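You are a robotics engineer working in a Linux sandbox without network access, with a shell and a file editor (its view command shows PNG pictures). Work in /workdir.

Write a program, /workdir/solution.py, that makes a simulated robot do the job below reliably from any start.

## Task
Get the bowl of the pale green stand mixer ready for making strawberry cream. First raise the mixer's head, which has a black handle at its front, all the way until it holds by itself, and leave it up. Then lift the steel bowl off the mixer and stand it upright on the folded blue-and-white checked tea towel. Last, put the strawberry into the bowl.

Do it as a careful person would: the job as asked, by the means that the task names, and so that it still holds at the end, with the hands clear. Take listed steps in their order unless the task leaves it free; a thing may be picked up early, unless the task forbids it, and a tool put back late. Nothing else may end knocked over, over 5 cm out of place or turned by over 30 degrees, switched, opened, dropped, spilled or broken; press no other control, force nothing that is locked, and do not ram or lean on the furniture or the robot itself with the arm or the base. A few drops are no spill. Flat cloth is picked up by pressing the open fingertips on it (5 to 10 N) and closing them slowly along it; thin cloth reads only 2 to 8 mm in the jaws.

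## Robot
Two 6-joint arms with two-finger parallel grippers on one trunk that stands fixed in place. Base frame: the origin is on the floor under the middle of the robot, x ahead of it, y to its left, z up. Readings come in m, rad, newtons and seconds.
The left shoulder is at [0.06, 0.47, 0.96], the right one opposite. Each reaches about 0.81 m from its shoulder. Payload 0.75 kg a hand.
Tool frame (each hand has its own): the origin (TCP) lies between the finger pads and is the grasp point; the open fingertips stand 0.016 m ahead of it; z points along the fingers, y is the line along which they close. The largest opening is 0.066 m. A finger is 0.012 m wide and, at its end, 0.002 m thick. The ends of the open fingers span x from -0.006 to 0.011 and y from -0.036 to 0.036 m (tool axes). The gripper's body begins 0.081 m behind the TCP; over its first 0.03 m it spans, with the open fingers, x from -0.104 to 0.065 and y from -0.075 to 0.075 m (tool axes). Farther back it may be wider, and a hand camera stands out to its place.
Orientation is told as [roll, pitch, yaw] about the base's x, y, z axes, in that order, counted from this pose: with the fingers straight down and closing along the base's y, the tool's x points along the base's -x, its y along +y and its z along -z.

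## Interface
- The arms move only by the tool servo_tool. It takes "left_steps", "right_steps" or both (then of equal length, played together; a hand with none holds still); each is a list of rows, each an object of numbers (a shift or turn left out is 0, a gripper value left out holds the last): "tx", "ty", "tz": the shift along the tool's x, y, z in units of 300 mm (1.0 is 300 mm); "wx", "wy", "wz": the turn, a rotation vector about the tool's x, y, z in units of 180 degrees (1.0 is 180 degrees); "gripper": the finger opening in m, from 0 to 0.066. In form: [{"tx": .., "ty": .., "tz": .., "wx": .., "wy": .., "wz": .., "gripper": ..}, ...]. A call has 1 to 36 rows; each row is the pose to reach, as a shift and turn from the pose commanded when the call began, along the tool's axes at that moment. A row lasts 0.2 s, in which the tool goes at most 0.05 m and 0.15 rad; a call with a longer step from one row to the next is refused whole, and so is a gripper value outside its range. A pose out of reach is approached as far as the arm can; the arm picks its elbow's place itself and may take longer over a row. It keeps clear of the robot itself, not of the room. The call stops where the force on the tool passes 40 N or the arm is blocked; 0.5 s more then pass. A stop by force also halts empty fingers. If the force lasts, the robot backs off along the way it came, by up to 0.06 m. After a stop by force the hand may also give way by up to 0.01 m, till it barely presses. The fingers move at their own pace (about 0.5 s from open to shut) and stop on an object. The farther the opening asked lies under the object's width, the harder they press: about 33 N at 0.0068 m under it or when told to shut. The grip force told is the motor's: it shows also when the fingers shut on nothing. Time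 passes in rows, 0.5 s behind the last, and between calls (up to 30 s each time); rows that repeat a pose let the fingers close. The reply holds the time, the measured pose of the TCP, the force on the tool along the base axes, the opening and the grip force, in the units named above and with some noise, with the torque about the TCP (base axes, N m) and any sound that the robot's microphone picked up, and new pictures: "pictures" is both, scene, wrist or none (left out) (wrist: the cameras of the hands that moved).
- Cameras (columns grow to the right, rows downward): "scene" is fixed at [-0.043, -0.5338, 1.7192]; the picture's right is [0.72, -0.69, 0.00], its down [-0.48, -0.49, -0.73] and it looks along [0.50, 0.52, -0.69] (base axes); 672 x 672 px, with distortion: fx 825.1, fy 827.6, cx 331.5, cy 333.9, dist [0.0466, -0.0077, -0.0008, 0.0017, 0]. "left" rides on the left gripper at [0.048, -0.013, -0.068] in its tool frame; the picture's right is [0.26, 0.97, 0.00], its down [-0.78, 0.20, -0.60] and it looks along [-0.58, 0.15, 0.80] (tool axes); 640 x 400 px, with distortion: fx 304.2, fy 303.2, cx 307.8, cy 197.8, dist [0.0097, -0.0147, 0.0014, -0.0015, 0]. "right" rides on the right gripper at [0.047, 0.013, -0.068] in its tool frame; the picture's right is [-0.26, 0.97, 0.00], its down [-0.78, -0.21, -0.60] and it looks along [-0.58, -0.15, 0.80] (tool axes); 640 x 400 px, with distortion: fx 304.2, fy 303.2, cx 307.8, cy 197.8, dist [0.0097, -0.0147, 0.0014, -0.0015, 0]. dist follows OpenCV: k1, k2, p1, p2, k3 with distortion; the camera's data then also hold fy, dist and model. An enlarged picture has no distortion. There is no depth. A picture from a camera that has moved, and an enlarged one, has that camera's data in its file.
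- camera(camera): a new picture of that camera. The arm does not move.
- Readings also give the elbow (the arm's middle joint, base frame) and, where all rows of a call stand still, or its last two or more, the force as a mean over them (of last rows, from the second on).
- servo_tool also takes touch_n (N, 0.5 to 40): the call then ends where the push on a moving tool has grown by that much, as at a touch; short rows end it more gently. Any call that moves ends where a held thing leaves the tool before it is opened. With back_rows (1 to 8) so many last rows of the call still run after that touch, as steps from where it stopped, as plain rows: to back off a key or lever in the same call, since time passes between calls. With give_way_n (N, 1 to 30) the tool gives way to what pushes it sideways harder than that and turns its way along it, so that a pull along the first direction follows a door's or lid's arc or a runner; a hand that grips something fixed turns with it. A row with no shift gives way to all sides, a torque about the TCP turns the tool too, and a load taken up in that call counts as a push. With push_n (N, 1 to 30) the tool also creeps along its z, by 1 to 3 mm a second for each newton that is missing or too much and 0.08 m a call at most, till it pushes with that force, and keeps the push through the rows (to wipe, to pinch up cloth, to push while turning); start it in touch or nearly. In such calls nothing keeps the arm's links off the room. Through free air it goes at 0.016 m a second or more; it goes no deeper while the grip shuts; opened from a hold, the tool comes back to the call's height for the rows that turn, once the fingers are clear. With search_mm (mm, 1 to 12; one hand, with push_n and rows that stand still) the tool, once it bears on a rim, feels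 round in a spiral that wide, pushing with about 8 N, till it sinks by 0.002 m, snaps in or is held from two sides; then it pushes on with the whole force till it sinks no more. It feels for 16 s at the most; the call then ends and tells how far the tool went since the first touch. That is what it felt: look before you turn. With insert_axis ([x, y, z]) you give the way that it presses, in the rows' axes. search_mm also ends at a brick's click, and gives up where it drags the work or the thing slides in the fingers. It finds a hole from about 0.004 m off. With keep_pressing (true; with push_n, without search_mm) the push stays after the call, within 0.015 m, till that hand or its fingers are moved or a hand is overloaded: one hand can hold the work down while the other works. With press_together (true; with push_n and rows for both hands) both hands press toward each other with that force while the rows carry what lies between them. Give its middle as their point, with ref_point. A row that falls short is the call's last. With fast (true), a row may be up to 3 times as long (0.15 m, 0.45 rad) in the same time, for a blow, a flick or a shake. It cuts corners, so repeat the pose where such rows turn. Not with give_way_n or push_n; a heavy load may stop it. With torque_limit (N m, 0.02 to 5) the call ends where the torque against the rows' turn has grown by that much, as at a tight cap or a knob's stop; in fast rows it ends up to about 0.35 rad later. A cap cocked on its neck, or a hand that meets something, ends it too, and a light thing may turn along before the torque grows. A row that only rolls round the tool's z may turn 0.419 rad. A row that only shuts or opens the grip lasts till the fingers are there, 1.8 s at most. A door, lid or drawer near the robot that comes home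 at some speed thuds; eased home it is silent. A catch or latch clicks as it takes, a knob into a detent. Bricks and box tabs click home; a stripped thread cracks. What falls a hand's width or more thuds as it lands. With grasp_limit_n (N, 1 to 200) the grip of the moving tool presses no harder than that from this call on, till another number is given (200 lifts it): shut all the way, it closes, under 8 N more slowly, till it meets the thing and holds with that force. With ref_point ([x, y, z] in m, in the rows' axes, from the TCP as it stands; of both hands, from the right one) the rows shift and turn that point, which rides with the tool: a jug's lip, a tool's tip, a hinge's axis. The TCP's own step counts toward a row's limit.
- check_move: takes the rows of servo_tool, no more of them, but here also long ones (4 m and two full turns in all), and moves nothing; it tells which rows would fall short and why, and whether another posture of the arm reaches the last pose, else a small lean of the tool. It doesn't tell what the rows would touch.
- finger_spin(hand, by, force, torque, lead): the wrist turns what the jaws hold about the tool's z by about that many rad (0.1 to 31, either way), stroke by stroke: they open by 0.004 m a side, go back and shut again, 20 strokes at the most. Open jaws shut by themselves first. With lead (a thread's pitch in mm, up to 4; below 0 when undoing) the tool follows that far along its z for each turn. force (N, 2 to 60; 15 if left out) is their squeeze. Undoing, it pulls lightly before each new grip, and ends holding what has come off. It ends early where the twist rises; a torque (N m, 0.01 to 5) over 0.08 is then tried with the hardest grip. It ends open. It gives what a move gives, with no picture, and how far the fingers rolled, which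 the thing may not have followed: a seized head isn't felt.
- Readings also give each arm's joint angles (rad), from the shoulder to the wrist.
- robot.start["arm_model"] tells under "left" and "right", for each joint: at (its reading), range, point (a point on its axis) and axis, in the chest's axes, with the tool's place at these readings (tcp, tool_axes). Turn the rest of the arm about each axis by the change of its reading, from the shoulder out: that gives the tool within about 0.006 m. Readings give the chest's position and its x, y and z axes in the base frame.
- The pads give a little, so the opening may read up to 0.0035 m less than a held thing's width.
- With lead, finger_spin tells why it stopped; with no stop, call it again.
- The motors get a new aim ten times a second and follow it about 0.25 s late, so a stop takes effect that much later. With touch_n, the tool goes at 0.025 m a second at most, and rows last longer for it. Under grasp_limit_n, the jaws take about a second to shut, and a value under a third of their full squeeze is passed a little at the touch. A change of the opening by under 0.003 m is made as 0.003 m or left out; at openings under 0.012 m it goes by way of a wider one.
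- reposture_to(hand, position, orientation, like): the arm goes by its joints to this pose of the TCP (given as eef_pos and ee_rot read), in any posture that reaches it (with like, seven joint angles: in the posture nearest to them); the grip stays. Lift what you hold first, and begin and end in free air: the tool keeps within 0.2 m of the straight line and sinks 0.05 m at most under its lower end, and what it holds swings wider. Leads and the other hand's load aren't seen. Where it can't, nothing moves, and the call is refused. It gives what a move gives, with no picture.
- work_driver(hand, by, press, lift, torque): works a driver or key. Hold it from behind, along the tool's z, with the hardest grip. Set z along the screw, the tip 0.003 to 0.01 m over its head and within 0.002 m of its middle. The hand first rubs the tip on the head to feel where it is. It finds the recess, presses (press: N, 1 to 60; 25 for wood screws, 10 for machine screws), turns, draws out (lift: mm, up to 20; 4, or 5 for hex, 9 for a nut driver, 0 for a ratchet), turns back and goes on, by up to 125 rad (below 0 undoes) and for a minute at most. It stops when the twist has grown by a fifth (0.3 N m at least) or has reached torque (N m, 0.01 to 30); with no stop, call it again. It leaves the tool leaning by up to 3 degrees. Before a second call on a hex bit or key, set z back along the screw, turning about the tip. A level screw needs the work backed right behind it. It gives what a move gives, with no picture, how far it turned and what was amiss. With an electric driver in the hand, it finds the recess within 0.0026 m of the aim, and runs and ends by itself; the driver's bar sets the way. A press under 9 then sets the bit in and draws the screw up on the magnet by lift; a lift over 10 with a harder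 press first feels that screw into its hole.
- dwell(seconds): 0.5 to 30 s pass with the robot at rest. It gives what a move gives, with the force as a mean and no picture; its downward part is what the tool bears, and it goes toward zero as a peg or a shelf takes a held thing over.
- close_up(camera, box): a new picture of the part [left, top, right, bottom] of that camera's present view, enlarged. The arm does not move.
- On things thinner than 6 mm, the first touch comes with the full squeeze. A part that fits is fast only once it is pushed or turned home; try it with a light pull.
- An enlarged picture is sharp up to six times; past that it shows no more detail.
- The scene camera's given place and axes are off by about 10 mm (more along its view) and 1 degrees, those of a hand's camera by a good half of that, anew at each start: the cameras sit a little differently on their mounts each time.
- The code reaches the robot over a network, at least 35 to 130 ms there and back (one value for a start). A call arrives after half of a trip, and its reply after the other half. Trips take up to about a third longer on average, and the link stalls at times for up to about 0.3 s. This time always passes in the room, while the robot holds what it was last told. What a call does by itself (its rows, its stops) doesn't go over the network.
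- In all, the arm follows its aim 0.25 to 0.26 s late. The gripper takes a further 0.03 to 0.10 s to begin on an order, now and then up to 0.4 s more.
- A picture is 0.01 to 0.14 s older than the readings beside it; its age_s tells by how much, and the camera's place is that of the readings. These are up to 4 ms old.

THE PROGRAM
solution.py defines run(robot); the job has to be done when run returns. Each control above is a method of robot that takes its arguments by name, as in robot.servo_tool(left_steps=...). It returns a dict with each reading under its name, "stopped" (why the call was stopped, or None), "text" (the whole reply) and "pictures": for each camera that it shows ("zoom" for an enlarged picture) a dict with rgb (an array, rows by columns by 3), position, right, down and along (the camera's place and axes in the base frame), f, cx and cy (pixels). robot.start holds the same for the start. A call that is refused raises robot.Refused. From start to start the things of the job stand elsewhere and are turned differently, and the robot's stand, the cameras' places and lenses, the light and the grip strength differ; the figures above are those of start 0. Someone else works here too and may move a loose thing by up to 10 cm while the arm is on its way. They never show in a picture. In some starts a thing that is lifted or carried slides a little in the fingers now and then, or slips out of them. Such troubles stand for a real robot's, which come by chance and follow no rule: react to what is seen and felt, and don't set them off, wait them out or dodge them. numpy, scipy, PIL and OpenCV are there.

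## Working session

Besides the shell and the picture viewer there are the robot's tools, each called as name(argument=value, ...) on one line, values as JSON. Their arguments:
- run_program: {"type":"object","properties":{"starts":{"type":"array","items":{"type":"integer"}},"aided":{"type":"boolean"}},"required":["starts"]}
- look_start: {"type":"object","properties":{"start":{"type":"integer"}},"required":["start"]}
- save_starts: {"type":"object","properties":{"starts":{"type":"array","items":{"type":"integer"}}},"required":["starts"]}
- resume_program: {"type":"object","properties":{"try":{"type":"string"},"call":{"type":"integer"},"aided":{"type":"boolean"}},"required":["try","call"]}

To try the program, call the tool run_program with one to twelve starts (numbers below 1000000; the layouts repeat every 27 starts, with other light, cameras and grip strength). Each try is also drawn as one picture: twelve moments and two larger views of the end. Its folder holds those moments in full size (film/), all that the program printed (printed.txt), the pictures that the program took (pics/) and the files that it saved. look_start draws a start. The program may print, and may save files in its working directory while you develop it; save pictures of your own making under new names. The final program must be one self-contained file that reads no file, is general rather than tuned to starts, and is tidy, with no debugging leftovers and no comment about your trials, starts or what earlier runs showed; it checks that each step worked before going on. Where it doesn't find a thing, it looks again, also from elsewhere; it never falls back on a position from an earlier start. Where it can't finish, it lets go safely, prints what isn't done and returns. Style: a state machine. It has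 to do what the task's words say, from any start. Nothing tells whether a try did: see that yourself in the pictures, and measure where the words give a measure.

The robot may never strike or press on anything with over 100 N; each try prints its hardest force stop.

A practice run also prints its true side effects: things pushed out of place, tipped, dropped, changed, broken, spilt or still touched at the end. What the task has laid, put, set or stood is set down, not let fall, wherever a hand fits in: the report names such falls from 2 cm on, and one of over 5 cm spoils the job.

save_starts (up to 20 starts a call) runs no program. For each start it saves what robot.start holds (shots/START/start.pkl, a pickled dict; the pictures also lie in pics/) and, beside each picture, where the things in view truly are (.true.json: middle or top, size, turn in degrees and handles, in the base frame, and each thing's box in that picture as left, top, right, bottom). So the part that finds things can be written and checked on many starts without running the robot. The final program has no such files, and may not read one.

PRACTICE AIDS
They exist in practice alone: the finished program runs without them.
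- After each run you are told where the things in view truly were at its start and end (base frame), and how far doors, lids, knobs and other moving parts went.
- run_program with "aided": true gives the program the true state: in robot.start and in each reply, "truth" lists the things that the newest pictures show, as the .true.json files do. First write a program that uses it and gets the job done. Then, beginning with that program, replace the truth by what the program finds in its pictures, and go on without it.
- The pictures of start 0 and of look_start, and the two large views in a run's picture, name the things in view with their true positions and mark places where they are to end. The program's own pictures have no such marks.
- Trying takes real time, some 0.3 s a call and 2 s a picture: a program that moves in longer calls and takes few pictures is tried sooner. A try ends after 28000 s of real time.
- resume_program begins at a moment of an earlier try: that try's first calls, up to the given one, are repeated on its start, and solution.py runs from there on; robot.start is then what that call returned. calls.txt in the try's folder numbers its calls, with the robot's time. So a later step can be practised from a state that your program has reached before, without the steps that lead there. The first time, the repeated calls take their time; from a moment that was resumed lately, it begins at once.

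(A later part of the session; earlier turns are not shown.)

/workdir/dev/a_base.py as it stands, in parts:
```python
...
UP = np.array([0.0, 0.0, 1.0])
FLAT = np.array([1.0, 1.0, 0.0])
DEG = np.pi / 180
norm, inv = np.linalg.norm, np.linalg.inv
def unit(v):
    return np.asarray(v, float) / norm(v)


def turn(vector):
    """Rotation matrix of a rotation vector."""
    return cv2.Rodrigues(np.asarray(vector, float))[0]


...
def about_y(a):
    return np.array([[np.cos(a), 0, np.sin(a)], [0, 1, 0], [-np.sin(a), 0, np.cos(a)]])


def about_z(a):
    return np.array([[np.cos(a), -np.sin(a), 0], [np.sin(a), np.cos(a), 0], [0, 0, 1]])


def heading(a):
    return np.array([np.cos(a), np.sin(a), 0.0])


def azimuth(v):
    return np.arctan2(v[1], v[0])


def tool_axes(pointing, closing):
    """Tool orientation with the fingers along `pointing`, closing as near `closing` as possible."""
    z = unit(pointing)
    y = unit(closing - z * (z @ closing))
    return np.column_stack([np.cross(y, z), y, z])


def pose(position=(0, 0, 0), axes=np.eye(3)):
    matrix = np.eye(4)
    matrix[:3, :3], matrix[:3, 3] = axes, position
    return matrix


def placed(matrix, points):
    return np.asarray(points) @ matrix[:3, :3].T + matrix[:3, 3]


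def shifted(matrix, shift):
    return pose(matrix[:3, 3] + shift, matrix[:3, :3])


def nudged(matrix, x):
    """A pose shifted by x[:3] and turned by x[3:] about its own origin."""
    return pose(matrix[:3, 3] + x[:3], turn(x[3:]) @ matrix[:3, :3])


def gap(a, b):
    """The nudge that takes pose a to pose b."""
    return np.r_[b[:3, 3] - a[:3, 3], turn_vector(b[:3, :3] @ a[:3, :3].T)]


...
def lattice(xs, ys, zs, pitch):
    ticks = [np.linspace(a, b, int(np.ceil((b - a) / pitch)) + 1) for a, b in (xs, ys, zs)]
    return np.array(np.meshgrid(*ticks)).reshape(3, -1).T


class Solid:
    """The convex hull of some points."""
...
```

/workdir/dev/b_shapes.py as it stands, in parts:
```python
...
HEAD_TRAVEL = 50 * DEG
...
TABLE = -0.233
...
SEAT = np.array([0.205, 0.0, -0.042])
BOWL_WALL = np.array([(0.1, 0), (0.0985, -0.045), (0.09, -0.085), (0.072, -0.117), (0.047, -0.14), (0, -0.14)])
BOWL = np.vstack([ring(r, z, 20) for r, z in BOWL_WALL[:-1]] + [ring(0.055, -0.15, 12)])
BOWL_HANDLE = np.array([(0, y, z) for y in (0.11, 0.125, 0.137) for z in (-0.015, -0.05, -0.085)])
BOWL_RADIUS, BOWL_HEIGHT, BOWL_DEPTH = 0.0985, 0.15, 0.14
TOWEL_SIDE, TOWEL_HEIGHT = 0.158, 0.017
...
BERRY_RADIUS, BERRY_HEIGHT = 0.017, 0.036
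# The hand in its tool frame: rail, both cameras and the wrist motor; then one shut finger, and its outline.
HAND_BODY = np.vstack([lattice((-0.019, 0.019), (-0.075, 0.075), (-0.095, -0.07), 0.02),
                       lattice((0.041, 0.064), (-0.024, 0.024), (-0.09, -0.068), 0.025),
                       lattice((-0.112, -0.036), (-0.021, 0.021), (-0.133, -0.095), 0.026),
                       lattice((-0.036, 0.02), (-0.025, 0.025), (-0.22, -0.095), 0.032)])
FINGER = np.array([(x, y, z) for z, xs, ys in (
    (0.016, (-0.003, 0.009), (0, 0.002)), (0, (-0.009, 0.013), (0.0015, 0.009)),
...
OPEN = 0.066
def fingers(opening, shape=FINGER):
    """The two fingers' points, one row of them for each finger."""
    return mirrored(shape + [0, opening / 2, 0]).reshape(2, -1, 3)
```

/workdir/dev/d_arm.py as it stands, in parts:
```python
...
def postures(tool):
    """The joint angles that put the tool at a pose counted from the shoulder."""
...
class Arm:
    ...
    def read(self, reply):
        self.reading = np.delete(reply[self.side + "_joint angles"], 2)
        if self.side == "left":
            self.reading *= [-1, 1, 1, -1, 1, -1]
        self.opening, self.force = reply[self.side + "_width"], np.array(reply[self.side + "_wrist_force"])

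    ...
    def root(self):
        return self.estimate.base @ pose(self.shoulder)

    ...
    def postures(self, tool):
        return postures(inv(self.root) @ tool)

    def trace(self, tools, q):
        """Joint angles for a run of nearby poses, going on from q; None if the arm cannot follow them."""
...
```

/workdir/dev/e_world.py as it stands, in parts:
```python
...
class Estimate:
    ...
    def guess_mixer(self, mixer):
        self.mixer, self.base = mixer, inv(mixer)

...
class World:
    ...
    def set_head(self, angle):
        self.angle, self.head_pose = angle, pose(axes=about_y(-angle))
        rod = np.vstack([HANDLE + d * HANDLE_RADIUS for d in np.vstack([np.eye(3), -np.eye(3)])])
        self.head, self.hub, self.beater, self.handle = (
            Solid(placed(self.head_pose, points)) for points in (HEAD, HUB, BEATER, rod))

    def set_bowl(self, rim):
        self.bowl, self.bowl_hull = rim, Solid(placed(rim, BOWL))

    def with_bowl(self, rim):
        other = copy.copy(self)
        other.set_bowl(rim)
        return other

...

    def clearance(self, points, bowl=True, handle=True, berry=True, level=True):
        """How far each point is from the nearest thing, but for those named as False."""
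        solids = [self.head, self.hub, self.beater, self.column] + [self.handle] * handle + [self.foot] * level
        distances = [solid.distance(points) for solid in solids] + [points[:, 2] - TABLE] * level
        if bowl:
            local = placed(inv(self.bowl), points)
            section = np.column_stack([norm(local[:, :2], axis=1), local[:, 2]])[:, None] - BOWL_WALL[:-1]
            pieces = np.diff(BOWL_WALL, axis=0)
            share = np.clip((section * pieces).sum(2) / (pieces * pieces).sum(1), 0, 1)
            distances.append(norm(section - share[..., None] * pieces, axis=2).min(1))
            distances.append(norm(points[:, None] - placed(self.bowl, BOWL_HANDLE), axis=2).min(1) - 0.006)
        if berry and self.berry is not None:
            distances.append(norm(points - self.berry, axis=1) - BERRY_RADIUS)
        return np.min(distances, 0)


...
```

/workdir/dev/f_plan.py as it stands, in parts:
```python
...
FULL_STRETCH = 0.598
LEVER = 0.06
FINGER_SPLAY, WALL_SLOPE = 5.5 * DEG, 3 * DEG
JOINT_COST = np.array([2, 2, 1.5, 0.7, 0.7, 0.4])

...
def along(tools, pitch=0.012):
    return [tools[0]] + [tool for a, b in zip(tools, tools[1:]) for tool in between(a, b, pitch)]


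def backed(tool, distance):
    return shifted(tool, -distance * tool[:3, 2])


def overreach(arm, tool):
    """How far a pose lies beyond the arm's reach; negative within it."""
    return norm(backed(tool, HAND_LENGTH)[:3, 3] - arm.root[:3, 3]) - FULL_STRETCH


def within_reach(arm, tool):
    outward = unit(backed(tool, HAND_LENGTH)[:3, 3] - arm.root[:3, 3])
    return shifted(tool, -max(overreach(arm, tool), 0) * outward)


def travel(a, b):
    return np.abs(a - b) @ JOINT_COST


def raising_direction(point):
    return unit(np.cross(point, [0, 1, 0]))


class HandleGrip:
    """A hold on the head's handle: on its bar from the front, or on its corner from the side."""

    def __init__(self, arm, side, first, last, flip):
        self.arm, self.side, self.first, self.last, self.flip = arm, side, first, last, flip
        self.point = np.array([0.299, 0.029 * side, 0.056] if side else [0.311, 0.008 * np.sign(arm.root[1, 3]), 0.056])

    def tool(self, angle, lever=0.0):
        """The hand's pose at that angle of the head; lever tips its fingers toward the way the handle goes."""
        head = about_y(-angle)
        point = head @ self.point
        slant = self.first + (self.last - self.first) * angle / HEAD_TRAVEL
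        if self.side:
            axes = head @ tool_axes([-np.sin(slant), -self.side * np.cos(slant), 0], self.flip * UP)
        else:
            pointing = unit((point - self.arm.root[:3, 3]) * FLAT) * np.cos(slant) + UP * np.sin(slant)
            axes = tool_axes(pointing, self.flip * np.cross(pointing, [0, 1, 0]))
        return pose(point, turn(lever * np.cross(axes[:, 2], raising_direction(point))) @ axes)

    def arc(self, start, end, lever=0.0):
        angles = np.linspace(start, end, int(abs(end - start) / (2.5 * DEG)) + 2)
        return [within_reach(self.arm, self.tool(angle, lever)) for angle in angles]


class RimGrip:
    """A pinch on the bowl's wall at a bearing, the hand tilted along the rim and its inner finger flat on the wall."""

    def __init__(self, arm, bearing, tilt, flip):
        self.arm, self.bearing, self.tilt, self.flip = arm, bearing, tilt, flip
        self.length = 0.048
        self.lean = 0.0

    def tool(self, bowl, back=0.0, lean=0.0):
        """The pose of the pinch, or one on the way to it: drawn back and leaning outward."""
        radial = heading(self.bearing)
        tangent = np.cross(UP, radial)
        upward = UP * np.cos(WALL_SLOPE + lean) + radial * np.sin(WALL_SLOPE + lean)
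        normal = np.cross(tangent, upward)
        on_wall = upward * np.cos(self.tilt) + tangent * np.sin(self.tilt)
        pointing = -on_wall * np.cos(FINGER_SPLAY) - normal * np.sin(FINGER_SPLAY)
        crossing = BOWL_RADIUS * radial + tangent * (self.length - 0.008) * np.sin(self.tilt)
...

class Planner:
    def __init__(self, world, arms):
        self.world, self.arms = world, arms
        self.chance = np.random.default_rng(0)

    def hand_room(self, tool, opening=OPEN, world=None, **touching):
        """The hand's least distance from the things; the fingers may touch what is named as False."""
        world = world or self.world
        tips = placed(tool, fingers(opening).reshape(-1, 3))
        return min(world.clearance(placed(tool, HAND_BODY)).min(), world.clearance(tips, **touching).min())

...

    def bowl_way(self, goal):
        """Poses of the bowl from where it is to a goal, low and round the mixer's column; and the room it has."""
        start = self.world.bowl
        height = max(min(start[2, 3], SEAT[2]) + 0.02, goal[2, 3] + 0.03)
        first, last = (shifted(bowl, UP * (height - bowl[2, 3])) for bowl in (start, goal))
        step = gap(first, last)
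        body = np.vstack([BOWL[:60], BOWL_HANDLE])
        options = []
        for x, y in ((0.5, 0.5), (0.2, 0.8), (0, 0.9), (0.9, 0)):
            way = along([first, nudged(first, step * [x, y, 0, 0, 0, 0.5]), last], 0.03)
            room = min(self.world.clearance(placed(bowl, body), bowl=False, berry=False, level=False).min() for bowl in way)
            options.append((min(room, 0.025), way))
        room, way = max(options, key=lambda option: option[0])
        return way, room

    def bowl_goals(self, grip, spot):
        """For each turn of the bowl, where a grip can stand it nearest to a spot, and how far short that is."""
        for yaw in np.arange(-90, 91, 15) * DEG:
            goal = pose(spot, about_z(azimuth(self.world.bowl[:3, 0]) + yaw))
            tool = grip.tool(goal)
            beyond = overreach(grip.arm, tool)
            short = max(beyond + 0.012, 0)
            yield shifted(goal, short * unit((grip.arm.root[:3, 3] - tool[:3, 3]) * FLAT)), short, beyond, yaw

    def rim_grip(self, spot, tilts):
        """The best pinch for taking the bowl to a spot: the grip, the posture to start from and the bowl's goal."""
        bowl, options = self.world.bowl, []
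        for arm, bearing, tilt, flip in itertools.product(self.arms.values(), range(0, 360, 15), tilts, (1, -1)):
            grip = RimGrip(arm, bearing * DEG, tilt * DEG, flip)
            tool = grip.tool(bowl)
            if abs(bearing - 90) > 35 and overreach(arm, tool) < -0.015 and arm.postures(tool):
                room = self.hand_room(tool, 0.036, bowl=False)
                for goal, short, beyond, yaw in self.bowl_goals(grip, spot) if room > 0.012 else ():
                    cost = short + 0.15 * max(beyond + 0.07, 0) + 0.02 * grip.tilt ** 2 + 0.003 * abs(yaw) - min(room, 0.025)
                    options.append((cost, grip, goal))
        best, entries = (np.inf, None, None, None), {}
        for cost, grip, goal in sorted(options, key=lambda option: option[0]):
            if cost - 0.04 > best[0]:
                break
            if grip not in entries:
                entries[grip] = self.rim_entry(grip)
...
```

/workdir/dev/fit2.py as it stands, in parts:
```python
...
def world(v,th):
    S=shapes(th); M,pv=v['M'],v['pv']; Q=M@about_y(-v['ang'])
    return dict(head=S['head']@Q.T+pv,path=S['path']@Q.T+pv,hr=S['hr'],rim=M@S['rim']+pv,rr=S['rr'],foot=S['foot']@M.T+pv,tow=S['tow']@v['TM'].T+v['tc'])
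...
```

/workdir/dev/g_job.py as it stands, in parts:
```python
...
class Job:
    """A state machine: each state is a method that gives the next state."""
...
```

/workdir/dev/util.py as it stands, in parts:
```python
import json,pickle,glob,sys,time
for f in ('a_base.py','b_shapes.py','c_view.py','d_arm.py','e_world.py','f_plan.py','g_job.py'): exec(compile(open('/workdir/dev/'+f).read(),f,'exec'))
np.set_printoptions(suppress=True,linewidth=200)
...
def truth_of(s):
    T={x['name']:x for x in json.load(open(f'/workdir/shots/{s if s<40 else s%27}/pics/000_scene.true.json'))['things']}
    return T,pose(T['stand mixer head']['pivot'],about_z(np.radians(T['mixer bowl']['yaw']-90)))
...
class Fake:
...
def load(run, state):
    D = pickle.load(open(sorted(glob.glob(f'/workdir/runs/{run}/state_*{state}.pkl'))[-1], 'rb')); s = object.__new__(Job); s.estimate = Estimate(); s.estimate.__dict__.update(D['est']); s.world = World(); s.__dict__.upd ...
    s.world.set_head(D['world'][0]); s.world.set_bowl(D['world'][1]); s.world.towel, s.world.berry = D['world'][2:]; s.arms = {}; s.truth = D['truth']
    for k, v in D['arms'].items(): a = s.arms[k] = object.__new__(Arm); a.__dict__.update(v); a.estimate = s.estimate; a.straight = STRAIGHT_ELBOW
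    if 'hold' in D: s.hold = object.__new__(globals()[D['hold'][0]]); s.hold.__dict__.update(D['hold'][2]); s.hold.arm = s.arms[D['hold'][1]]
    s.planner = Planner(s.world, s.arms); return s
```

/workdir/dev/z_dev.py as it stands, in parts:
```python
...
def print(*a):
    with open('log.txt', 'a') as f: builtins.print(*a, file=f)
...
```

View /tmp/a.png

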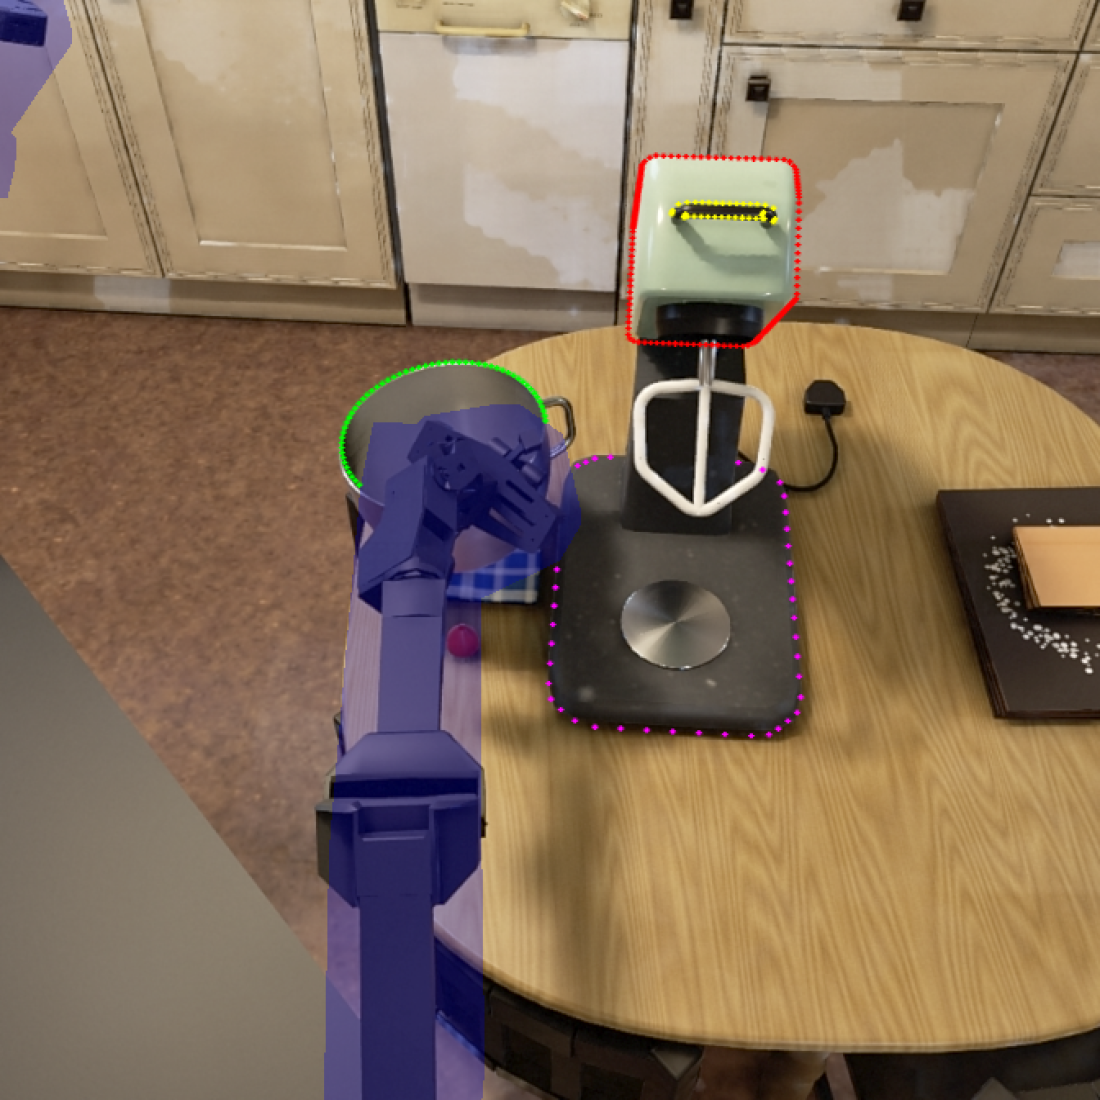

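```bash
cd /workdir/dev && cp f_plan.py /tmp/f_plan_old.py && python - <<'E'
s = open('f_plan.py').read()
a = s.index('class HandleGrip:'); b = s.index('class Planner:')
grips = '''class HandleGrip:
    """A hold on the head's handle: on its bar from the front, or on its corner from the side."""

    opening = 0.024

    def __init__(self, arm, side, first, last, flip):
        self.arm, self.side, self.first, self.last, self.flip = arm, side, first, last, flip
        self.point = np.array([0.299, 0.029 * side, 0.056] if side else [0.311, 0.008 * np.sign(arm.root[1, 3]), 0.056])

    def tool(self, angle, lever=0.0):
        """The hand's pose at that angle of the head; lever tips its fingers toward the way the handle goes."""
        head = about_y(-angle)
        point = head @ self.point
        slant = self.first + (self.last - self.first) * angle / HEAD_TRAVEL
        if self.side:
            axes = head @ tool_axes([-np.sin(slant), -self.side * np.cos(slant), 0], self.flip * UP)
        else:
            pointing = unit((point - self.arm.root[:3, 3]) * FLAT) * np.cos(slant) + UP * np.sin(slant)
            axes = tool_axes(pointing, self.flip * np.cross(pointing, [0, 1, 0]))
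        return pose(point, turn(lever * np.cross(axes[:, 2], raising_direction(point))) @ axes)

    def arc(self, start, end, lever=0.0):
        angles = np.linspace(start, end, int(abs(end - start) / (2.5 * DEG)) + 2)
        return [within_reach(self.arm, self.tool(angle, lever)) for angle in angles]

    def way_out(self, world):
        self.point = about_y(world.angle) @ self.arm.tool[:3, 3]
        tool = self.tool(world.angle)
        return [tool, backed(tool, 0.04), shifted(backed(tool, 0.09), 0.02 * UP)]


class RimGrip:
    """A pinch on the bowl's wall at a bearing, the hand tilted along the rim and its inner finger a chord of the wall."""

    opening = 0.036
    DEPTH, CHORD = 0.048, 0.02

    def __init__(self, arm, bearing, tilt, flip):
        self.arm, self.bearing, self.tilt, self.flip = arm, bearing, tilt, flip
        self.lean = 0.0
        self.in_bowl = self.approach(0.0, 0.0)

    def approach(self, back, lean):
        """A pose in the bowl's frame on the way to the pinch: drawn back and leaning outward."""
        radial = heading(self.bearing)
        tangent = np.cross(UP, radial)
        upward = UP * np.cos(WALL_SLOPE + lean) + radial * np.sin(WALL_SLOPE + lean)
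        normal = np.cross(tangent, upward)
        on_wall = upward * np.cos(self.tilt) + tangent * np.sin(self.tilt)
        pointing = -on_wall * np.cos(FINGER_SPLAY) - normal * np.sin(FINGER_SPLAY)
        crossing = (BOWL_RADIUS - 0.002) * radial + tangent * self.CHORD * np.sin(self.tilt)
        tip = crossing - on_wall * (self.DEPTH - back)
        return pose(tip - 0.016 * pointing, tool_axes(pointing, self.flip * normal))

    def tool(self, bowl):
        return bowl @ self.in_bowl

    def bowl(self):
        """Where the held bowl is."""
        return self.arm.tool @ inv(self.in_bowl)

    def way_in(self, bowl):
        return [bowl @ self.approach(self.DEPTH + above, share * self.lean)
                for above, share in ((0.07, 1), (0.02, 1), (-0.015, 0.5), (-self.DEPTH, 0))]

    def way_out(self, world):
        return self.way_in(self.arm.tool @ inv(self.approach(0.0, 0.0)))[::-1]


class BerryGrip:
    """A light hold on the strawberry, and the pose in which it is to be put down."""

    opening = 0.052

    def __init__(self, arm, axes, goal):
        self.arm, self.axes, self.goal = arm, axes, goal

    def tool(self, berry):
        return pose(berry + UP * BERRY_GRIP_RISE, self.axes)

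    def way_out(self, world):
        return [self.arm.tool, raised(self.arm.tool, world)]


'''
s = s[:a] + grips + s[b:]
s = s.replace('''def raising_direction(point):''', '''def raised(tool, world):
    """The pose straight above that clears the bowl's rim if it lies in the bowl, else a little higher."""
    inside = norm((tool - world.bowl)[:2, 3]) < BOWL_RADIUS
    return shifted(tool, UP * max(inside * (world.bowl[2, 3] + 0.05 - tool[2, 3]), 0.07))


def raising_direction(point):''')
s = s.replace('LEVER = 0.06\n', 'LEVER = 0.06\nBOWL_LIFT, BERRY_GRIP_RISE = 0.03, 0.005\n')
a = s.index('\n\n\n    def bowl_way')
s = s[:a] + '''
    def bowl_way(self, goal):
        """Poses of the bowl from where it is to a goal, low and round the mixer's column; and the room it has."""
        start = self.world.bowl
        first, last = (pose(bowl[:3, 3] * FLAT + UP * (SEAT[2] + BOWL_LIFT), bowl[:3, :3]) for bowl in (start, goal))
        step = gap(first, last)
        body = np.vstack([BOWL[:60], BOWL_HANDLE])
        options = []
        for x, y in ((0.5, 0.5), (0.2, 0.8), (0, 0.9), (0.9, 0)):
            way = along([first, nudged(first, step * [x, y, 0, 0.5, 0.5, 0.5]), last], 0.03)
            points = np.vstack([placed(bowl, body) for bowl in way])
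            options.append((min(self.world.clearance(points, bowl=False, berry=False, level=False).min(), 0.025), way))
        room, way = max(options, key=lambda option: option[0])
        return way, room

    def bowl_goals(self, grip):
        """For each turn of the bowl, how badly a grip stands it on the towel, and where."""
        spot = self.world.towel[:3, 3] + UP * (TOWEL_HEIGHT + BOWL_HEIGHT)
        for yaw in np.arange(-90, 91, 15) * DEG:
            goal = pose(spot, about_z(azimuth(self.world.bowl[:3, 0]) + yaw))
            tool = grip.tool(goal)
            beyond = overreach(grip.arm, tool)
            short = max(beyond + 0.01, 0)
            yield (short + 0.15 * max(beyond + 0.07, 0) + 0.004 * abs(yaw),
                   shifted(goal, short * unit((grip.arm.root[:3, 3] - tool[:3, 3]) * FLAT)))

    def carrying_cost(self, grip, goal, q):
        """How awkward it is to carry the bowl to a goal from a posture at its rim; infinite if it cannot be done."""
        way, bowl_room = self.bowl_way(goal)
        path = grip.arm.trace([within_reach(grip.arm, grip.tool(bowl)) for bowl in way + [goal]], q)
        if path is None:
            return np.inf
        emptied = self.world.with_bowl(shifted(goal, UP))
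        room = min(bowl_room, *[self.room(grip.arm, posture, 0.01, emptied) for posture in path[::2]])
        return 0.025 - room + 0.001 * sum(map(travel, [q] + path, path)) if room > 0.008 else np.inf

    def rim_entry(self, grip):
        """Sets the lean with which the hand best gets to its pinch; gives the room on that way."""
        options = []
        for grip.lean in np.array([0, 15, 30]) * DEG:
            way = along(grip.way_in(self.world.bowl), 0.025)
            room = min(self.hand_room(tool, grip.opening, bowl=False) for tool in way)
            options.append((min(room, 0.015) - 0.006 * grip.lean, room, grip.lean))
        _, room, grip.lean = max(options)
        return room

    def rim_grip(self):
        """The best pinch for taking the bowl to the towel: the grip, the posture to start from and the bowl's goal."""
        bowl, options = self.world.bowl, []
        for arm, bearing, tilt, flip in itertools.product(self.arms.values(), range(0, 360, 15), range(-60, 61, 10), (1, -1)):
            grip = RimGrip(arm, bearing * DEG, tilt * DEG, flip)
            tool = grip.tool(bowl)
            beyond = overreach(arm, tool)
            if abs(bearing - 90) > 35 and beyond < -0.015 and arm.postures(tool):
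                room = self.hand_room(tool, grip.opening, bowl=False)
                strain = 0.4 * max(beyond + 0.09, 0) + 0.015 * grip.tilt ** 2 + max(0.015 - room, 0)
                options += [(strain + cost, grip, goal) for cost, goal in self.bowl_goals(grip) if room > 0.005]
        best, entries = (np.inf, None, None, None), {}
        for cost, grip, goal in sorted(options, key=lambda option: option[0])[:1500]:
            if cost + 0.008 > best[0]:
                break
            if grip not in entries:
                entries[grip] = self.rim_entry(grip)
            way = grip.way_in(bowl)
            for q in grip.arm.postures(way[0]) if entries[grip] > 0.005 else ():
                path = grip.arm.trace(way, q)
                if path is not None and self.room(grip.arm, q) > 0.015:
                    total = (cost + max(0.012 - entries[grip], 0) + 0.001 * travel(grip.arm.joints, q)
                             + self.carrying_cost(grip, goal, path[-1]))
                    best = min(best, (total, grip, q, goal), key=lambda option: option[0])
        return best[1:]

    def berry_picks(self, arm, berry):
        """The hand's orientations for the strawberry at a place on the table: each one's cost, and a posture before it."""
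        tips = fingers(OPEN).reshape(-1, 3)
        for bearing, tilt in itertools.product(np.arange(0, 360, 15) * DEG, np.array([0, 15, 30, 40, 50]) * DEG):
            for flip in (1, -1) if tilt else (1,):
                axes = tool_axes(heading(bearing) * np.sin(tilt) - UP * np.cos(tilt), flip * heading(bearing + np.pi / 2))
                tool = pose(berry + UP * BERRY_GRIP_RISE, axes)
                way = [backed(tool, 0.1), backed(tool, 0.05), tool, raised(tool, self.world)]
                beyond = max(overreach(arm, place) for place in way)
                if beyond > -0.008:
                    continue
                points = np.vstack([placed(place, np.vstack([HAND_BODY, tips])) for place in way])
                room = min(self.world.clearance(np.maximum(points, [-9, -9, TABLE + 0.012]), berry=False, table=False).min(),
                           2 * (placed(tool, HAND_BODY)[:, 2].min() - TABLE))
                for q in arm.postures(way[0]) if room > 0.008 else ():
                    if arm.trace(way, q) is not None:
                        yield (0.3 * max(beyond + 0.09, 0) + 0.015 * tilt ** 2 + max(0.035 - room, 0)
                               + 0.002 * travel(arm.joints, q) + 0.02 * max(0.3 - abs(q[4]), 0)), axes, q

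    def berry_drops(self, arm):
        """Poses of the hand that hold the strawberry just over the bowl's floor: each one's cost, and a posture above it."""
        shifts = lattice((-0.04, 0.04), (-0.04, 0.04), (0, 0), 0.008)
        shifts = shifts[norm(shifts, axis=1) < 0.042] + UP * (BERRY_HEIGHT / 2 + BERRY_GRIP_RISE + 0.005 - BOWL_DEPTH)
        hand = Solid(np.vstack([HAND_BODY[HAND_BODY[:, 2] > -0.14], *fingers(BerryGrip.opening)]))
        outward = azimuth(self.world.bowl[:3, 3] - arm.root[:3, 3])
        leans = [(0, 0)] + list(itertools.product(range(-60, 61, 30), (10, 20, 30)))
        for (bearing, tilt), roll in itertools.product(np.array(leans) * DEG, np.arange(0, 360, 30) * DEG):
            pointing = heading(outward + bearing) * np.sin(tilt) - UP * np.cos(tilt)
            axes = tool_axes(pointing, heading(outward + bearing + np.pi / 2)) @ about_z(roll)
            points = hand.points @ axes.T + shifts[:, None]
            to_wall = np.interp(-points[..., 2], -BOWL_WALL[:-1, 1], BOWL_WALL[:-1, 0]) - norm(points[..., :2], axis=2)
            room = np.where(points[..., 2] < 0, to_wall, np.hypot(np.maximum(to_wall, 0), points[..., 2])).min(1)
            tool = pose(placed(self.world.bowl, shifts[room.argmax()]), axes)
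            above = raised(tool, self.world)
            beyond = max(overreach(arm, tool), overreach(arm, above))
            for q in arm.postures(above) if beyond < -0.008 and room.max() > 0.004 else ():
                if arm.trace(along([above, tool], 0.04), q) is not None and self.room(arm, q, 0.03) > 0.02:
                    yield 0.1 * max(beyond + 0.09, 0) - room.max() + 0.02 * max(0.3 - abs(q[4]), 0), tool, q
'''
open('f_plan.py', 'w').write(s)
s = open('e_world.py').read()
s = s.replace('''    def clearance(self, points, bowl=True, handle=True, berry=True, level=True):''', '''    def clearance(self, points, bowl=True, handle=True, berry=True, foot=True, table=True):''')
s = s.replace("[self.foot] * level", "[self.foot] * foot").replace("[points[:, 2] - TABLE] * level", "[points[:, 2] - TABLE] * table")
open('e_world.py', 'w').write(s)
s = open('f_plan.py').read()
s = s.replace("berry=False, level=False)", "berry=False, foot=False, table=False)")
open('f_plan.py', 'w').write(s)
E
cat > p4.py <<'E'
from util import *
def setup(n):
    job = Job(Fake(n)); T, M = truth_of(n); job.estimate.guess_mixer(M); job.world.set_head(47.5*DEG)
    job.world.towel = pose(placed(inv(M), T['folded tea towel']['centre'])*FLAT + UP*TABLE); job.world.berry = placed(inv(M), T['hulled strawberry']['centre'])
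    return job
if __name__ == '__main__':
  for n in (0, 1, 2, 3, 6, 11):
    job = setup(n); P = job.planner; t = time.time()
    g, q, goal = P.rim_grip()
    if g is None: print(n, 'none', time.time()-t); continue
    print(n, g.arm.side, 'b', round(g.bearing/DEG), 't', round(g.tilt/DEG), g.flip, 'lean', round(g.lean/DEG), 'goal', ((goal[:3, 3]-job.world.towel[:3, 3])[:2]*1e3).round(), round(azimuth(goal[:3, 0])/DEG), 'over', round(overreach(g.arm, g.tool(job.world.bowl))*1e3), round(overreach(g.arm, g.tool(goal))*1e3), 'entry', round(P.rim_entry(g)*1e3), 'carry', round(1e3*P.carrying_cost(g, goal, g.arm.trace(g.way_in(job.world.bowl), q)[-1])), q.round(1), round(time.time()-t, 1))
    job.world.set_bowl(goal)
    for arm in job.arms.values():
        t = time.time(); d = sorted(P.berry_drops(arm), key=lambda o: o[0]); t1 = time.time()-t
        for c, tool, q in d[:2]: print('    drop', arm.side, round(c*1e3), ((tool[:3, 3]-goal[:3, 3])*1e3).round(), 'tilt', round(np.arccos(-tool[2, 2])/DEG), round(overreach(arm, tool)*1e3), 'room', round(P.hand_room(tool, .05)*1e3), q.round(1), len(d), round(t1, 1))
        t = time.time(); d = sorted(P.berry_picks(arm, job.world.berry), key=lambda o: o[0])
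        for c, axes, q in d[:1]: print('    pick', arm.side, round(c*1e3), (job.world.berry*1e3).round(), 'tilt', round(np.arccos(-axes[2, 2])/DEG), q.round(1), len(d), round(time.time()-t, 1))
E
python p4.py
```

```text
0 left b 330 t -60 -1 lean 0 goal [0. 0.] 0 over -15 -224 entry 7 carry 7 [-0.7  0.6  1.4 -1.1  0.4  1.4] 2.1
    drop left -11 [   8.   24. -112.] tilt 30 -88 room 10 [-0.5  0.6  1.1 -0.3  1.   0.7] 93 0.2
    drop left -11 [   8.   24. -112.] tilt 30 -88 room 10 [-0.5  0.6  1.1  2.8 -1.  -2.4] 93 0.2
    pick left 21 [ 446. -189. -214.] tilt 40 [-1.1  0.6  1.7 -0.5  0.3  0.7] 69 0.1
    pick right 8 [ 446. -189. -214.] tilt 0 [ 1.   0.4  1.7  0.   1.1 -0.1] 259 0.2
1 left b 285 t -30 1 lean 15 goal [0. 0.] 0 over -89 -336 entry 23 carry 6 [-0.5  0.2  1.6 -0.2  0.7 -2.2] 0.4
    drop left -17 [   8.   16. -112.] tilt 20 -249 room 10 [-0.4  0.   1.9  0.   0.9 -0. ] 131 0.3
    drop left -16 [  24.    0. -112.] tilt 20 -220 room 10 [-0.3  0.1  1.8 -0.4  1.1  1.3] 131 0.3
    pick left 22 [ 411. -166. -214.] tilt 40 [-0.8  0.6  1.6 -0.5  0.3  0.7] 53 0.1
    pick right 14 [ 411. -166. -214.] tilt 30 [ 0.8  0.5  1.6 -0.   0.5  0.1] 105 0.1
2 right b 345 t -50 1 lean 0 goal [0. 0.] 45 over -102 -69 entry 12 carry 18 [ 1.   0.6  1.1 -0.8  1.7 -1.1] 6.4
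    drop left -10 [ -28.    6. -112.] tilt 30 -67 room 0 [-0.8  0.7  1.   0.3  1.1 -0.7] 34 0.2
    drop left -10 [ -28.    6. -112.] tilt 30 -67 room 0 [-0.8  0.7  1.  -2.8 -1.1  2.5] 34 0.2
    pick left 28 [ 273. -214. -214.] tilt 50 [-1.3  0.6  1.6  1.4  0.6 -1.9] 30 0.1
    pick right 11 [ 273. -214. -214.] tilt 15 [0.8 0.4 1.6 0.2 0.9 2.2] 162 0.2
3 right b 0 t -60 1 lean 0 goal [0. 0.] 45 over -93 -41 entry 7 carry 13 [ 1.1  0.6  1.2 -1.   1.6 -1.1] 4.6
    drop left -13 [ -28.    6. -112.] tilt 30 -109 room 2 [-0.7  0.5  1.3  0.3  1.  -0.7] 110 0.3
    drop left -13 [ -28.    6. -112.] tilt 30 -109 room 2 [-0.7  0.5  1.3 -2.8 -1.   2.4] 110 0.3
    pick left 57 [ 354. -120. -214.] tilt 40 [-1.1  0.7  1.4  0.1  0.3 -0.1] 13 0.0
    pick right 8 [ 354. -120. -214.] tilt 0 [0.8 0.5 1.5 0.  1.2 0.3] 197 0.2
6 right b 0 t -60 1 lean 0 goal [0. 0.] 45 over -96 -51 entry 7 carry 13 [ 1.   0.6  1.3 -1.1  1.5 -1.2] 4.2
    drop left -9 [ -28.    6. -112.] tilt 30 -61 room 1 [-0.7  0.7  0.9  0.3  1.1 -0.6] 28 0.2
    drop left -9 [ -28.    6. -112.] tilt 30 -61 room 1 [-0.7  0.7  0.9 -2.8 -1.1  2.5] 28 0.2
    pick left 32 [ 259. -208. -214.] tilt 50 [-1.3  0.7  1.5  1.2  0.8 -1.9] 30 0.1
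    pick right 16 [ 259. -208. -214.] tilt 30 [ 1.   0.5  1.6 -0.6  0.7 -2. ] 117 0.1
11 right b 0 t -60 1 lean 0 goal [ 3. -0.] 60 over -46 -10 entry 7 carry 15 [ 1.   0.8  0.9 -1.1  1.5 -1.3] 2.4
    drop left -6 [ -29.   -2. -112.] tilt 30 -58 room 3 [-0.6  0.7  0.9  0.3  1.1 -1.2] 28 0.2
    drop left -6 [ -29.   -2. -112.] tilt 30 -58 room 3 [-0.6  0.7  0.9 -2.8 -1.1  2. ] 28 0.2
    pick left 39 [ 382. -148. -214.] tilt 40 [-1.   0.7  1.3 -0.   0.4  0.1] 6 0.0
    pick right 8 [ 382. -148. -214.] tilt 0 [ 0.8  0.6  1.4  0.   1.2 -0. ] 225 0.2
```

```bash
cd /workdir/dev && cat > p5.py <<'E'
from p4 import *
for n in map(int, sys.argv[1:]):
  job = setup(n); P = job.planner; arm = job.arms['right']; bowl = job.world.bowl; print(n)
  for b in (345, 0, 15, 30, 45):
    for t in (-40, -50, -60):
      for flip in (1,):
        g = RimGrip(arm, b*DEG, t*DEG, flip); c, goal = min(P.bowl_goals(g), key=lambda o: o[0]); e = P.rim_entry(g); way = g.way_in(bowl)
        out = []
        for q in arm.postures(way[0]):
            path = arm.trace(way, q)
            if path: 
                w, br = P.bowl_way(goal); p2 = arm.trace([within_reach(arm, g.tool(x)) for x in w + [goal]], path[-1])
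                out.append((round(P.room(arm, q)*1e3), round(br*1e3), p2 and round(1e3*min(P.room(arm, x, .01, job.world.with_bowl(shifted(goal, UP))) for x in p2)), round(path[-1][2], 2), round(path[-1][4], 2)))
        print(b, t, flip, 'over', round(overreach(arm, g.tool(bowl))*1e3), 'room', round(1e3*P.hand_room(g.tool(bowl), .036, bowl=False)), 'entry', round(e*1e3), round(g.lean/DEG), 'goalcost', round(c*1e3), 'short', round(1e3*norm((goal-job.world.towel)[:2, 3])), 'yaw', round(azimuth(goal[:3, 0])/DEG), [tuple(map(lambda v: v and float(v), o)) for o in out[:1]])
E
python p5.py 11 3
```

```text
11
345 -40 1 over -6 room 19 entry 15 0 goalcost 56 short 37 yaw 60 []
345 -50 1 over -3 room 12 entry 12 0 goalcost 37 short 20 yaw 75 []
345 -60 1 over 1 room 7 entry 7 0 goalcost 17 short 3 yaw 75 []
0 -40 1 over -39 room 15 entry 11 0 goalcost 55 short 37 yaw 45 [(25.0, 25.0, -2.0, 0.99, 1.22)]
0 -50 1 over -43 room 12 entry 12 0 goalcost 36 short 20 yaw 60 [(44.0, 25.0, 7.0, 1.02, 1.25)]
0 -60 1 over -46 room 7 entry 7 0 goalcost 16 short 3 yaw 60 [(36.0, 25.0, 16.0, 1.04, 1.29)]
15 -40 1 over -61 room 11 entry 6 0 goalcost 53 short 37 yaw 30 [(20.0, 25.0, -2.0, 1.16, 0.95)]
15 -50 1 over -73 room 12 entry 12 0 goalcost 35 short 20 yaw 45 [(34.0, 25.0, 1.0, 1.24, 0.93)]
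15 -60 1 over -82 room 7 entry 7 0 goalcost 15 short 3 yaw 45 [(36.0, 25.0, 7.0, 1.3, 0.96)]
30 -40 1 over -69 room 6 entry 1 0 goalcost 52 short 37 yaw 15 [(17.0, 25.0, -5.0, 1.22, 0.73)]
30 -50 1 over -88 room 11 entry 11 0 goalcost 34 short 20 yaw 30 [(29.0, 25.0, -4.0, 1.33, 0.63)]
30 -60 1 over -102 room 7 entry 7 0 goalcost 14 short 3 yaw 30 [(36.0, 25.0, 5.0, 1.42, 0.64)]
45 -40 1 over -62 room 4 entry 2 0 goalcost 51 short 37 yaw 0 [(19.0, 25.0, -3.0, 1.17, 0.6)]
45 -50 1 over -85 room 12 entry 12 0 goalcost 33 short 20 yaw 15 [(27.0, 25.0, -1.0, 1.32, 0.39)]
45 -60 1 over -105 room 7 entry 7 0 goalcost 13 short 3 yaw 15 [(36.0, 25.0, 2.0, 1.43, 0.32)]
3
345 -40 1 over -55 room 19 entry 15 0 goalcost 12 short 0 yaw 60 [(31.0, 25.0, 4.0, 1.11, 1.44)]
345 -50 1 over -50 room 12 entry 12 0 goalcost 10 short 0 yaw 60 [(46.0, 25.0, 11.0, 1.08, 1.54)]
345 -60 1 over -45 room 7 entry 7 0 goalcost 8 short 0 yaw 75 []
0 -40 1 over -90 room 15 entry 11 0 goalcost 11 short 0 yaw 45 [(25.0, 25.0, -2.0, 1.35, 1.16)]
0 -50 1 over -93 room 12 entry 12 0 goalcost 9 short 0 yaw 45 [(44.0, 25.0, 7.0, 1.36, 1.23)]
0 -60 1 over -93 room 7 entry 7 0 goalcost 7 short 0 yaw 60 [(36.0, 25.0, 16.0, 1.37, 1.31)]
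15 -40 1 over -116 room 11 entry 6 0 goalcost 10 short 0 yaw 30 [(20.0, 25.0, -2.0, 1.5, 0.9)]
15 -50 1 over -126 room 12 entry 12 0 goalcost 8 short 0 yaw 30 [(34.0, 25.0, 1.0, 1.55, 0.93)]
15 -60 1 over -133 room 7 entry 7 0 goalcost 6 short 0 yaw 45 [(36.0, 25.0, 7.0, 1.59, 1.0)]
30 -40 1 over -127 room 6 entry 1 0 goalcost 9 short 0 yaw 15 [(17.0, 25.0, -5.0, 1.56, 0.66)]
30 -50 1 over -145 room 11 entry 11 0 goalcost 7 short 0 yaw 15 [(29.0, 25.0, -4.0, 1.65, 0.63)]
30 -60 1 over -158 room 7 entry 7 0 goalcost 5 short 0 yaw 30 [(36.0, 25.0, 5.0, 1.71, 0.7)]
45 -40 1 over -123 room 4 entry 2 0 goalcost 8 short 0 yaw 0 [(19.0, 25.0, -3.0, 1.54, 0.48)]
45 -50 1 over -146 room 12 entry 12 0 goalcost 6 short 0 yaw 0 [(27.0, 25.0, -1.0, 1.65, 0.35)]
45 -60 1 over -165 room 7 entry 7 0 goalcost 4 short 0 yaw 15 [(36.0, 25.0, 2.0, 1.75, 0.39)]
```

```bash
cd /workdir/runs && for d in *; do f=$d/log.txt; [ -f $f ] || f=$d/printed.txt; echo -n "$d:$(grep -o ' g=[0-9.]*' $f | cut -c4- | sort -n | tail -1) "; done; echo; cd ../dev; python - <<'E'
import pickle,re
for n in range(40):
    s=pickle.load(open(f'/workdir/shots/{n}/start.pkl','rb')) if n<40 else None
    if n==0: print([k for k in s]); print(s['text'][:600])
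    break
E
```

```text
003_start0: 003_start2: 003_start6: 004_start0:33.3 005_start11:24.6 006_start2:18.0 007_start11:24.4 008_start0: 008_start11: 008_start3: 009_start1:33.4 009_start11:24.4 009_start2:24.4 010_start1:33.4 011_start1:33.6 011_start11:24.7 012_start11: 013_start1:33.6 013_start11:24.6 014_start1:33.4 015_start1: 016_start1:33.0 017_start1:33.9 018_start14:33.5 018_start15:33.5 018_start28:33.9 018_start3:33.4 018_start4:33.5 018_start7:30.6 019_start1: 020_start1: 021_start1:33.8 022_start0:33.6 022_start15:33.6 022_start6:33.8 022_start7:30.6 023_start15: 024_start15:33.5 025_start1: 025_start15: 025_start3: 025_start6: 026_start15:33.5 
['stopped', 'text', 't', 'left_eef_pos', 'left_ee_rot', 'left_wrist_force', 'left_moment', 'left_width', 'left_grasp_force', 'left_joint angles', 'left_elbow', 'right_eef_pos', 'right_ee_rot', 'right_wrist_force', 'right_moment', 'right_width', 'right_grasp_force', 'right_joint angles', 'right_elbow', 'chest position', 'chest axes', 'pictures', 'arm_model']
t: 0.0
left_eef_pos: [0.3007, 0.4698, 1.158]
left_ee_rot: [-0.002, 0.007, 0.002]
left_wrist_force: [0.4, 0.5, -0.2]
left_moment: [0.0, 0.0, -0.01]
left_width: 0.066
left_grasp_force: 0.0
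left_joint angles: [0.0, -0.335, 0.0, 1.585, 0.002, 1.901, 0.002]
left_elbow: [0.017, 0.4699, 1.263]
right_eef_pos: [0.3007, -0.4708, 1.1583]
right_ee_rot: [-0.001, 0.005, -0.001]
right_wrist_force: [0.0, 0.9, 0.1]
right_moment: [0.04, -0.02, -0.01]
right_width: 0.066
right_grasp_force: 0.0
right_joint angles: [-0.002, -0.335, 0.0, 1.585, -0.002, 1.901, -0.002]
right_elbow: [0.0171, -0.4701, 1.2629]
chest posi
```

```bash
cd /workdir/dev && python - <<'E'
s = open('f_plan.py').read()
a = s.index('    def bowl_way(self'); b = s.index('    def bowl_goals(')
s = s[:a] + '''    def bowl_ways(self, goal):
        """Ways for the bowl from where it is to above a goal: straight, and round the mixer's column and beater."""
        first, last = (pose(bowl[:3, 3] * FLAT + UP * (SEAT[2] + BOWL_LIFT), bowl[:3, :3]) for bowl in (self.world.bowl, goal))
        for corners in ((), ((0.2, 0.8),), ((-0.2, 0.05), (-0.2, 0.5), (0.3, 0.9))):
            yield along([first] + [nudged(first, gap(first, last) * [x, y, 0, y, y, y]) for x, y in corners] + [last], 0.03)

''' + s[b:]
a = s.index('    def carrying_cost(self'); b = s.index('    def rim_entry(')
s = s[:a] + '''    def carrying(self, grip, goal, q):
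        """The best way to carry the bowl to a goal from a posture at its rim, after its cost; or None."""
        emptied, body = self.world.with_bowl(shifted(goal, UP)), np.vstack([BOWL[:60], BOWL_HANDLE])
        best = (np.inf, None)
        for way in self.bowl_ways(goal):
            room = emptied.clearance(np.vstack([placed(bowl, body) for bowl in way]), foot=False, table=False).min()
            path = room > 0.005 and grip.arm.trace([within_reach(grip.arm, grip.tool(bowl)) for bowl in way + [goal]], q)
            if path:
                room = min(room, *[self.room(grip.arm, posture, 0.01, emptied) for posture in path])
                cost = max(0.022 - room, 0) + 0.001 * sum(map(travel, [q] + path, path)) + 0.1 * (room < 0.005)
                best = min(best, (cost, way), key=lambda option: option[0])
        return best

''' + s[b:]
s = s.replace("+ self.carrying_cost(grip, goal, path[-1]))", "+ self.carrying(grip, goal, path[-1])[0])")
s = s.replace("strain = 0.4 * max(beyond + 0.09, 0) + 0.015 * grip.tilt ** 2", "strain = 0.6 * max(beyond + 0.09, 0) + 0.015 * grip.tilt ** 2")
s = s.replace("hand = Solid(np.vstack([HAND_BODY[HAND_BODY[:, 2] > -0.14], *fingers(BerryGrip.opening)]))", "hand = np.vstack([FINE_HAND_BODY, *fingers(BerryGrip.opening)])").replace("hand.points @ axes.T", "hand @ axes.T")
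s = s.replace("if arm.trace(way, q) is not None:\n                        yield (0.3", "if arm.trace(way, q) is not None and self.room(arm, q) > 0.015:\n                        yield (0.3")
open('f_plan.py', 'w').write(s)
s = open('b_shapes.py').read()
a = s.index('HAND_BODY = '); b = s.index('FINGER = ')
s = s[:a] + '''HAND_BOXES = (((-0.019, 0.019), (-0.075, 0.075), (-0.095, -0.07)), ((0.041, 0.064), (-0.024, 0.024), (-0.09, -0.068)),
              ((-0.112, -0.036), (-0.021, 0.021), (-0.133, -0.095)), ((-0.036, 0.02), (-0.025, 0.025), (-0.22, -0.095)))
HAND_BODY, FINE_HAND_BODY = (np.vstack([lattice(*box, pitch) for box in HAND_BOXES]) for pitch in (0.026, 0.013))
''' + s[b:]
open('b_shapes.py', 'w').write(s)
E
sed -i 's/round(1e3\*P.carrying_cost(g, goal, g.arm.trace(g.way_in(job.world.bowl), q)\[-1\]))/round(1e3*P.carrying(g, goal, g.arm.trace(g.way_in(job.world.bowl), q)[-1])[0])/' p4.py; python p4.py; python -c "
from util import *
print(HAND_BODY.shape, FINE_HAND_BODY.shape)"
```

```text
0 right b 285 t 50 -1 lean 0 goal [23.  6.] 30 over -90 -10 entry 12 carry 20 [0.7 0.3 1.7 0.5 0.4 2.4] 1.8
    drop left -11 [ -22.    6. -112.] tilt 20 -72 room 6 [-0.6  0.6  1.   0.2  1.2 -0.6] 90 0.7
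    drop left -10 [ -19.   17. -112.] tilt 20 -71 room 3 [-0.6  0.6  1.  -0.   1.2  0. ] 90 0.7
    pick left 21 [ 446. -189. -214.] tilt 40 [-1.1  0.6  1.7 -0.5  0.3  0.7] 49 0.1
    pick right 8 [ 446. -189. -214.] tilt 0 [ 1.   0.4  1.7  0.   1.1 -0.1] 213 0.4
1 left b 270 t -40 1 lean 30 goal [0. 0.] 0 over -100 -343 entry 20 carry 6 [-0.3  0.1  1.9 -1.1  0.6 -0.8] 1.4
    drop left -17 [   8.   16. -112.] tilt 20 -249 room 10 [-0.4  0.   1.9  0.   0.9 -0. ] 130 0.7
    drop left -16 [  24.    0. -112.] tilt 20 -220 room 10 [-0.3  0.1  1.8 -0.4  1.1  1.3] 130 0.7
    pick left 22 [ 411. -166. -214.] tilt 40 [-0.8  0.6  1.6 -0.5  0.3  0.7] 53 0.1
    pick right 14 [ 411. -166. -214.] tilt 30 [ 0.8  0.5  1.6 -0.   0.5  0.1] 105 0.2
2 right b 0 t -50 1 lean 0 goal [0. 0.] 30 over -142 -69 entry 12 carry 16 [ 0.9  0.4  1.5 -0.9  1.4 -1.2] 9.8
    drop left -9 [ -26.   13. -112.] tilt 30 -60 room 1 [-0.8  0.7  0.9  0.3  1.1 -0.7] 29 0.6
    drop left -9 [ -26.   13. -112.] tilt 30 -60 room 1 [-0.8  0.7  0.9 -2.8 -1.1  2.5] 29 0.6
    pick left 28 [ 273. -214. -214.] tilt 50 [-1.3  0.6  1.6  1.4  0.6 -1.9] 28 0.1
    pick right 11 [ 273. -214. -214.] tilt 15 [0.8 0.4 1.6 0.2 0.9 2.2] 150 0.3
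3 right b 15 t -50 1 lean 0 goal [0. 0.] 30 over -126 -30 entry 12 carry 18 [ 1.   0.4  1.5 -1.   1.2 -1.3] 4.9
    drop left -12 [ -26.   13. -112.] tilt 30 -103 room 3 [-0.7  0.5  1.2  0.3  1.  -0.7] 106 0.7
    drop left -12 [ -26.   13. -112.] tilt 30 -103 room 3 [-0.7  0.5  1.2 -2.8 -1.   2.4] 106 0.7
    pick left 57 [ 354. -120. -214.] tilt 40 [-1.1  0.7  1.4  0.1  0.3 -0.1] 13 0.0
    pick right 8 [ 354. -120. -214.] tilt 0 [0.8 0.5 1.5 0.  1.2 0.3] 186 0.3
6 right b 15 t -50 1 lean 0 goal [0. 0.] 30 over -123 -39 entry 12 carry 18 [ 0.8  0.3  1.6 -1.   1.1 -1.4] 4.3
    drop left -8 [ -26.   13. -112.] tilt 30 -54 room 3 [-0.7  0.7  0.9  0.3  1.1 -0.6] 25 0.6
    drop left -8 [ -26.   13. -112.] tilt 30 -54 room 3 [-0.7  0.7  0.9 -2.8 -1.1  2.5] 25 0.6
    pick left 32 [ 259. -208. -214.] tilt 50 [-1.3  0.7  1.5  1.2  0.8 -1.9] 30 0.1
    pick right 16 [ 259. -208. -214.] tilt 30 [ 1.   0.5  1.6 -0.6  0.7 -2. ] 111 0.2
11 right b 285 t 50 -1 lean 0 goal [18.  3.] 30 over -84 -10 entry 12 carry 20 [0.5 0.3 1.6 0.7 0.4 2.2] 1.4
    drop left -6 [ -26.   13. -112.] tilt 30 -44 room 4 [-0.7  0.8  0.8  0.3  1.2 -0.6] 14 0.5
    drop left -6 [ -26.   13. -112.] tilt 30 -44 room 4 [-0.7  0.8  0.8 -2.8 -1.2  2.5] 14 0.5
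    pick left 39 [ 382. -148. -214.] tilt 40 [-1.   0.7  1.3 -0.   0.4  0.1] 6 0.0
    pick right 8 [ 382. -148. -214.] tilt 0 [ 0.8  0.6  1.4  0.   1.2 -0. ] 225 0.3
(162, 3) (671, 3)
```

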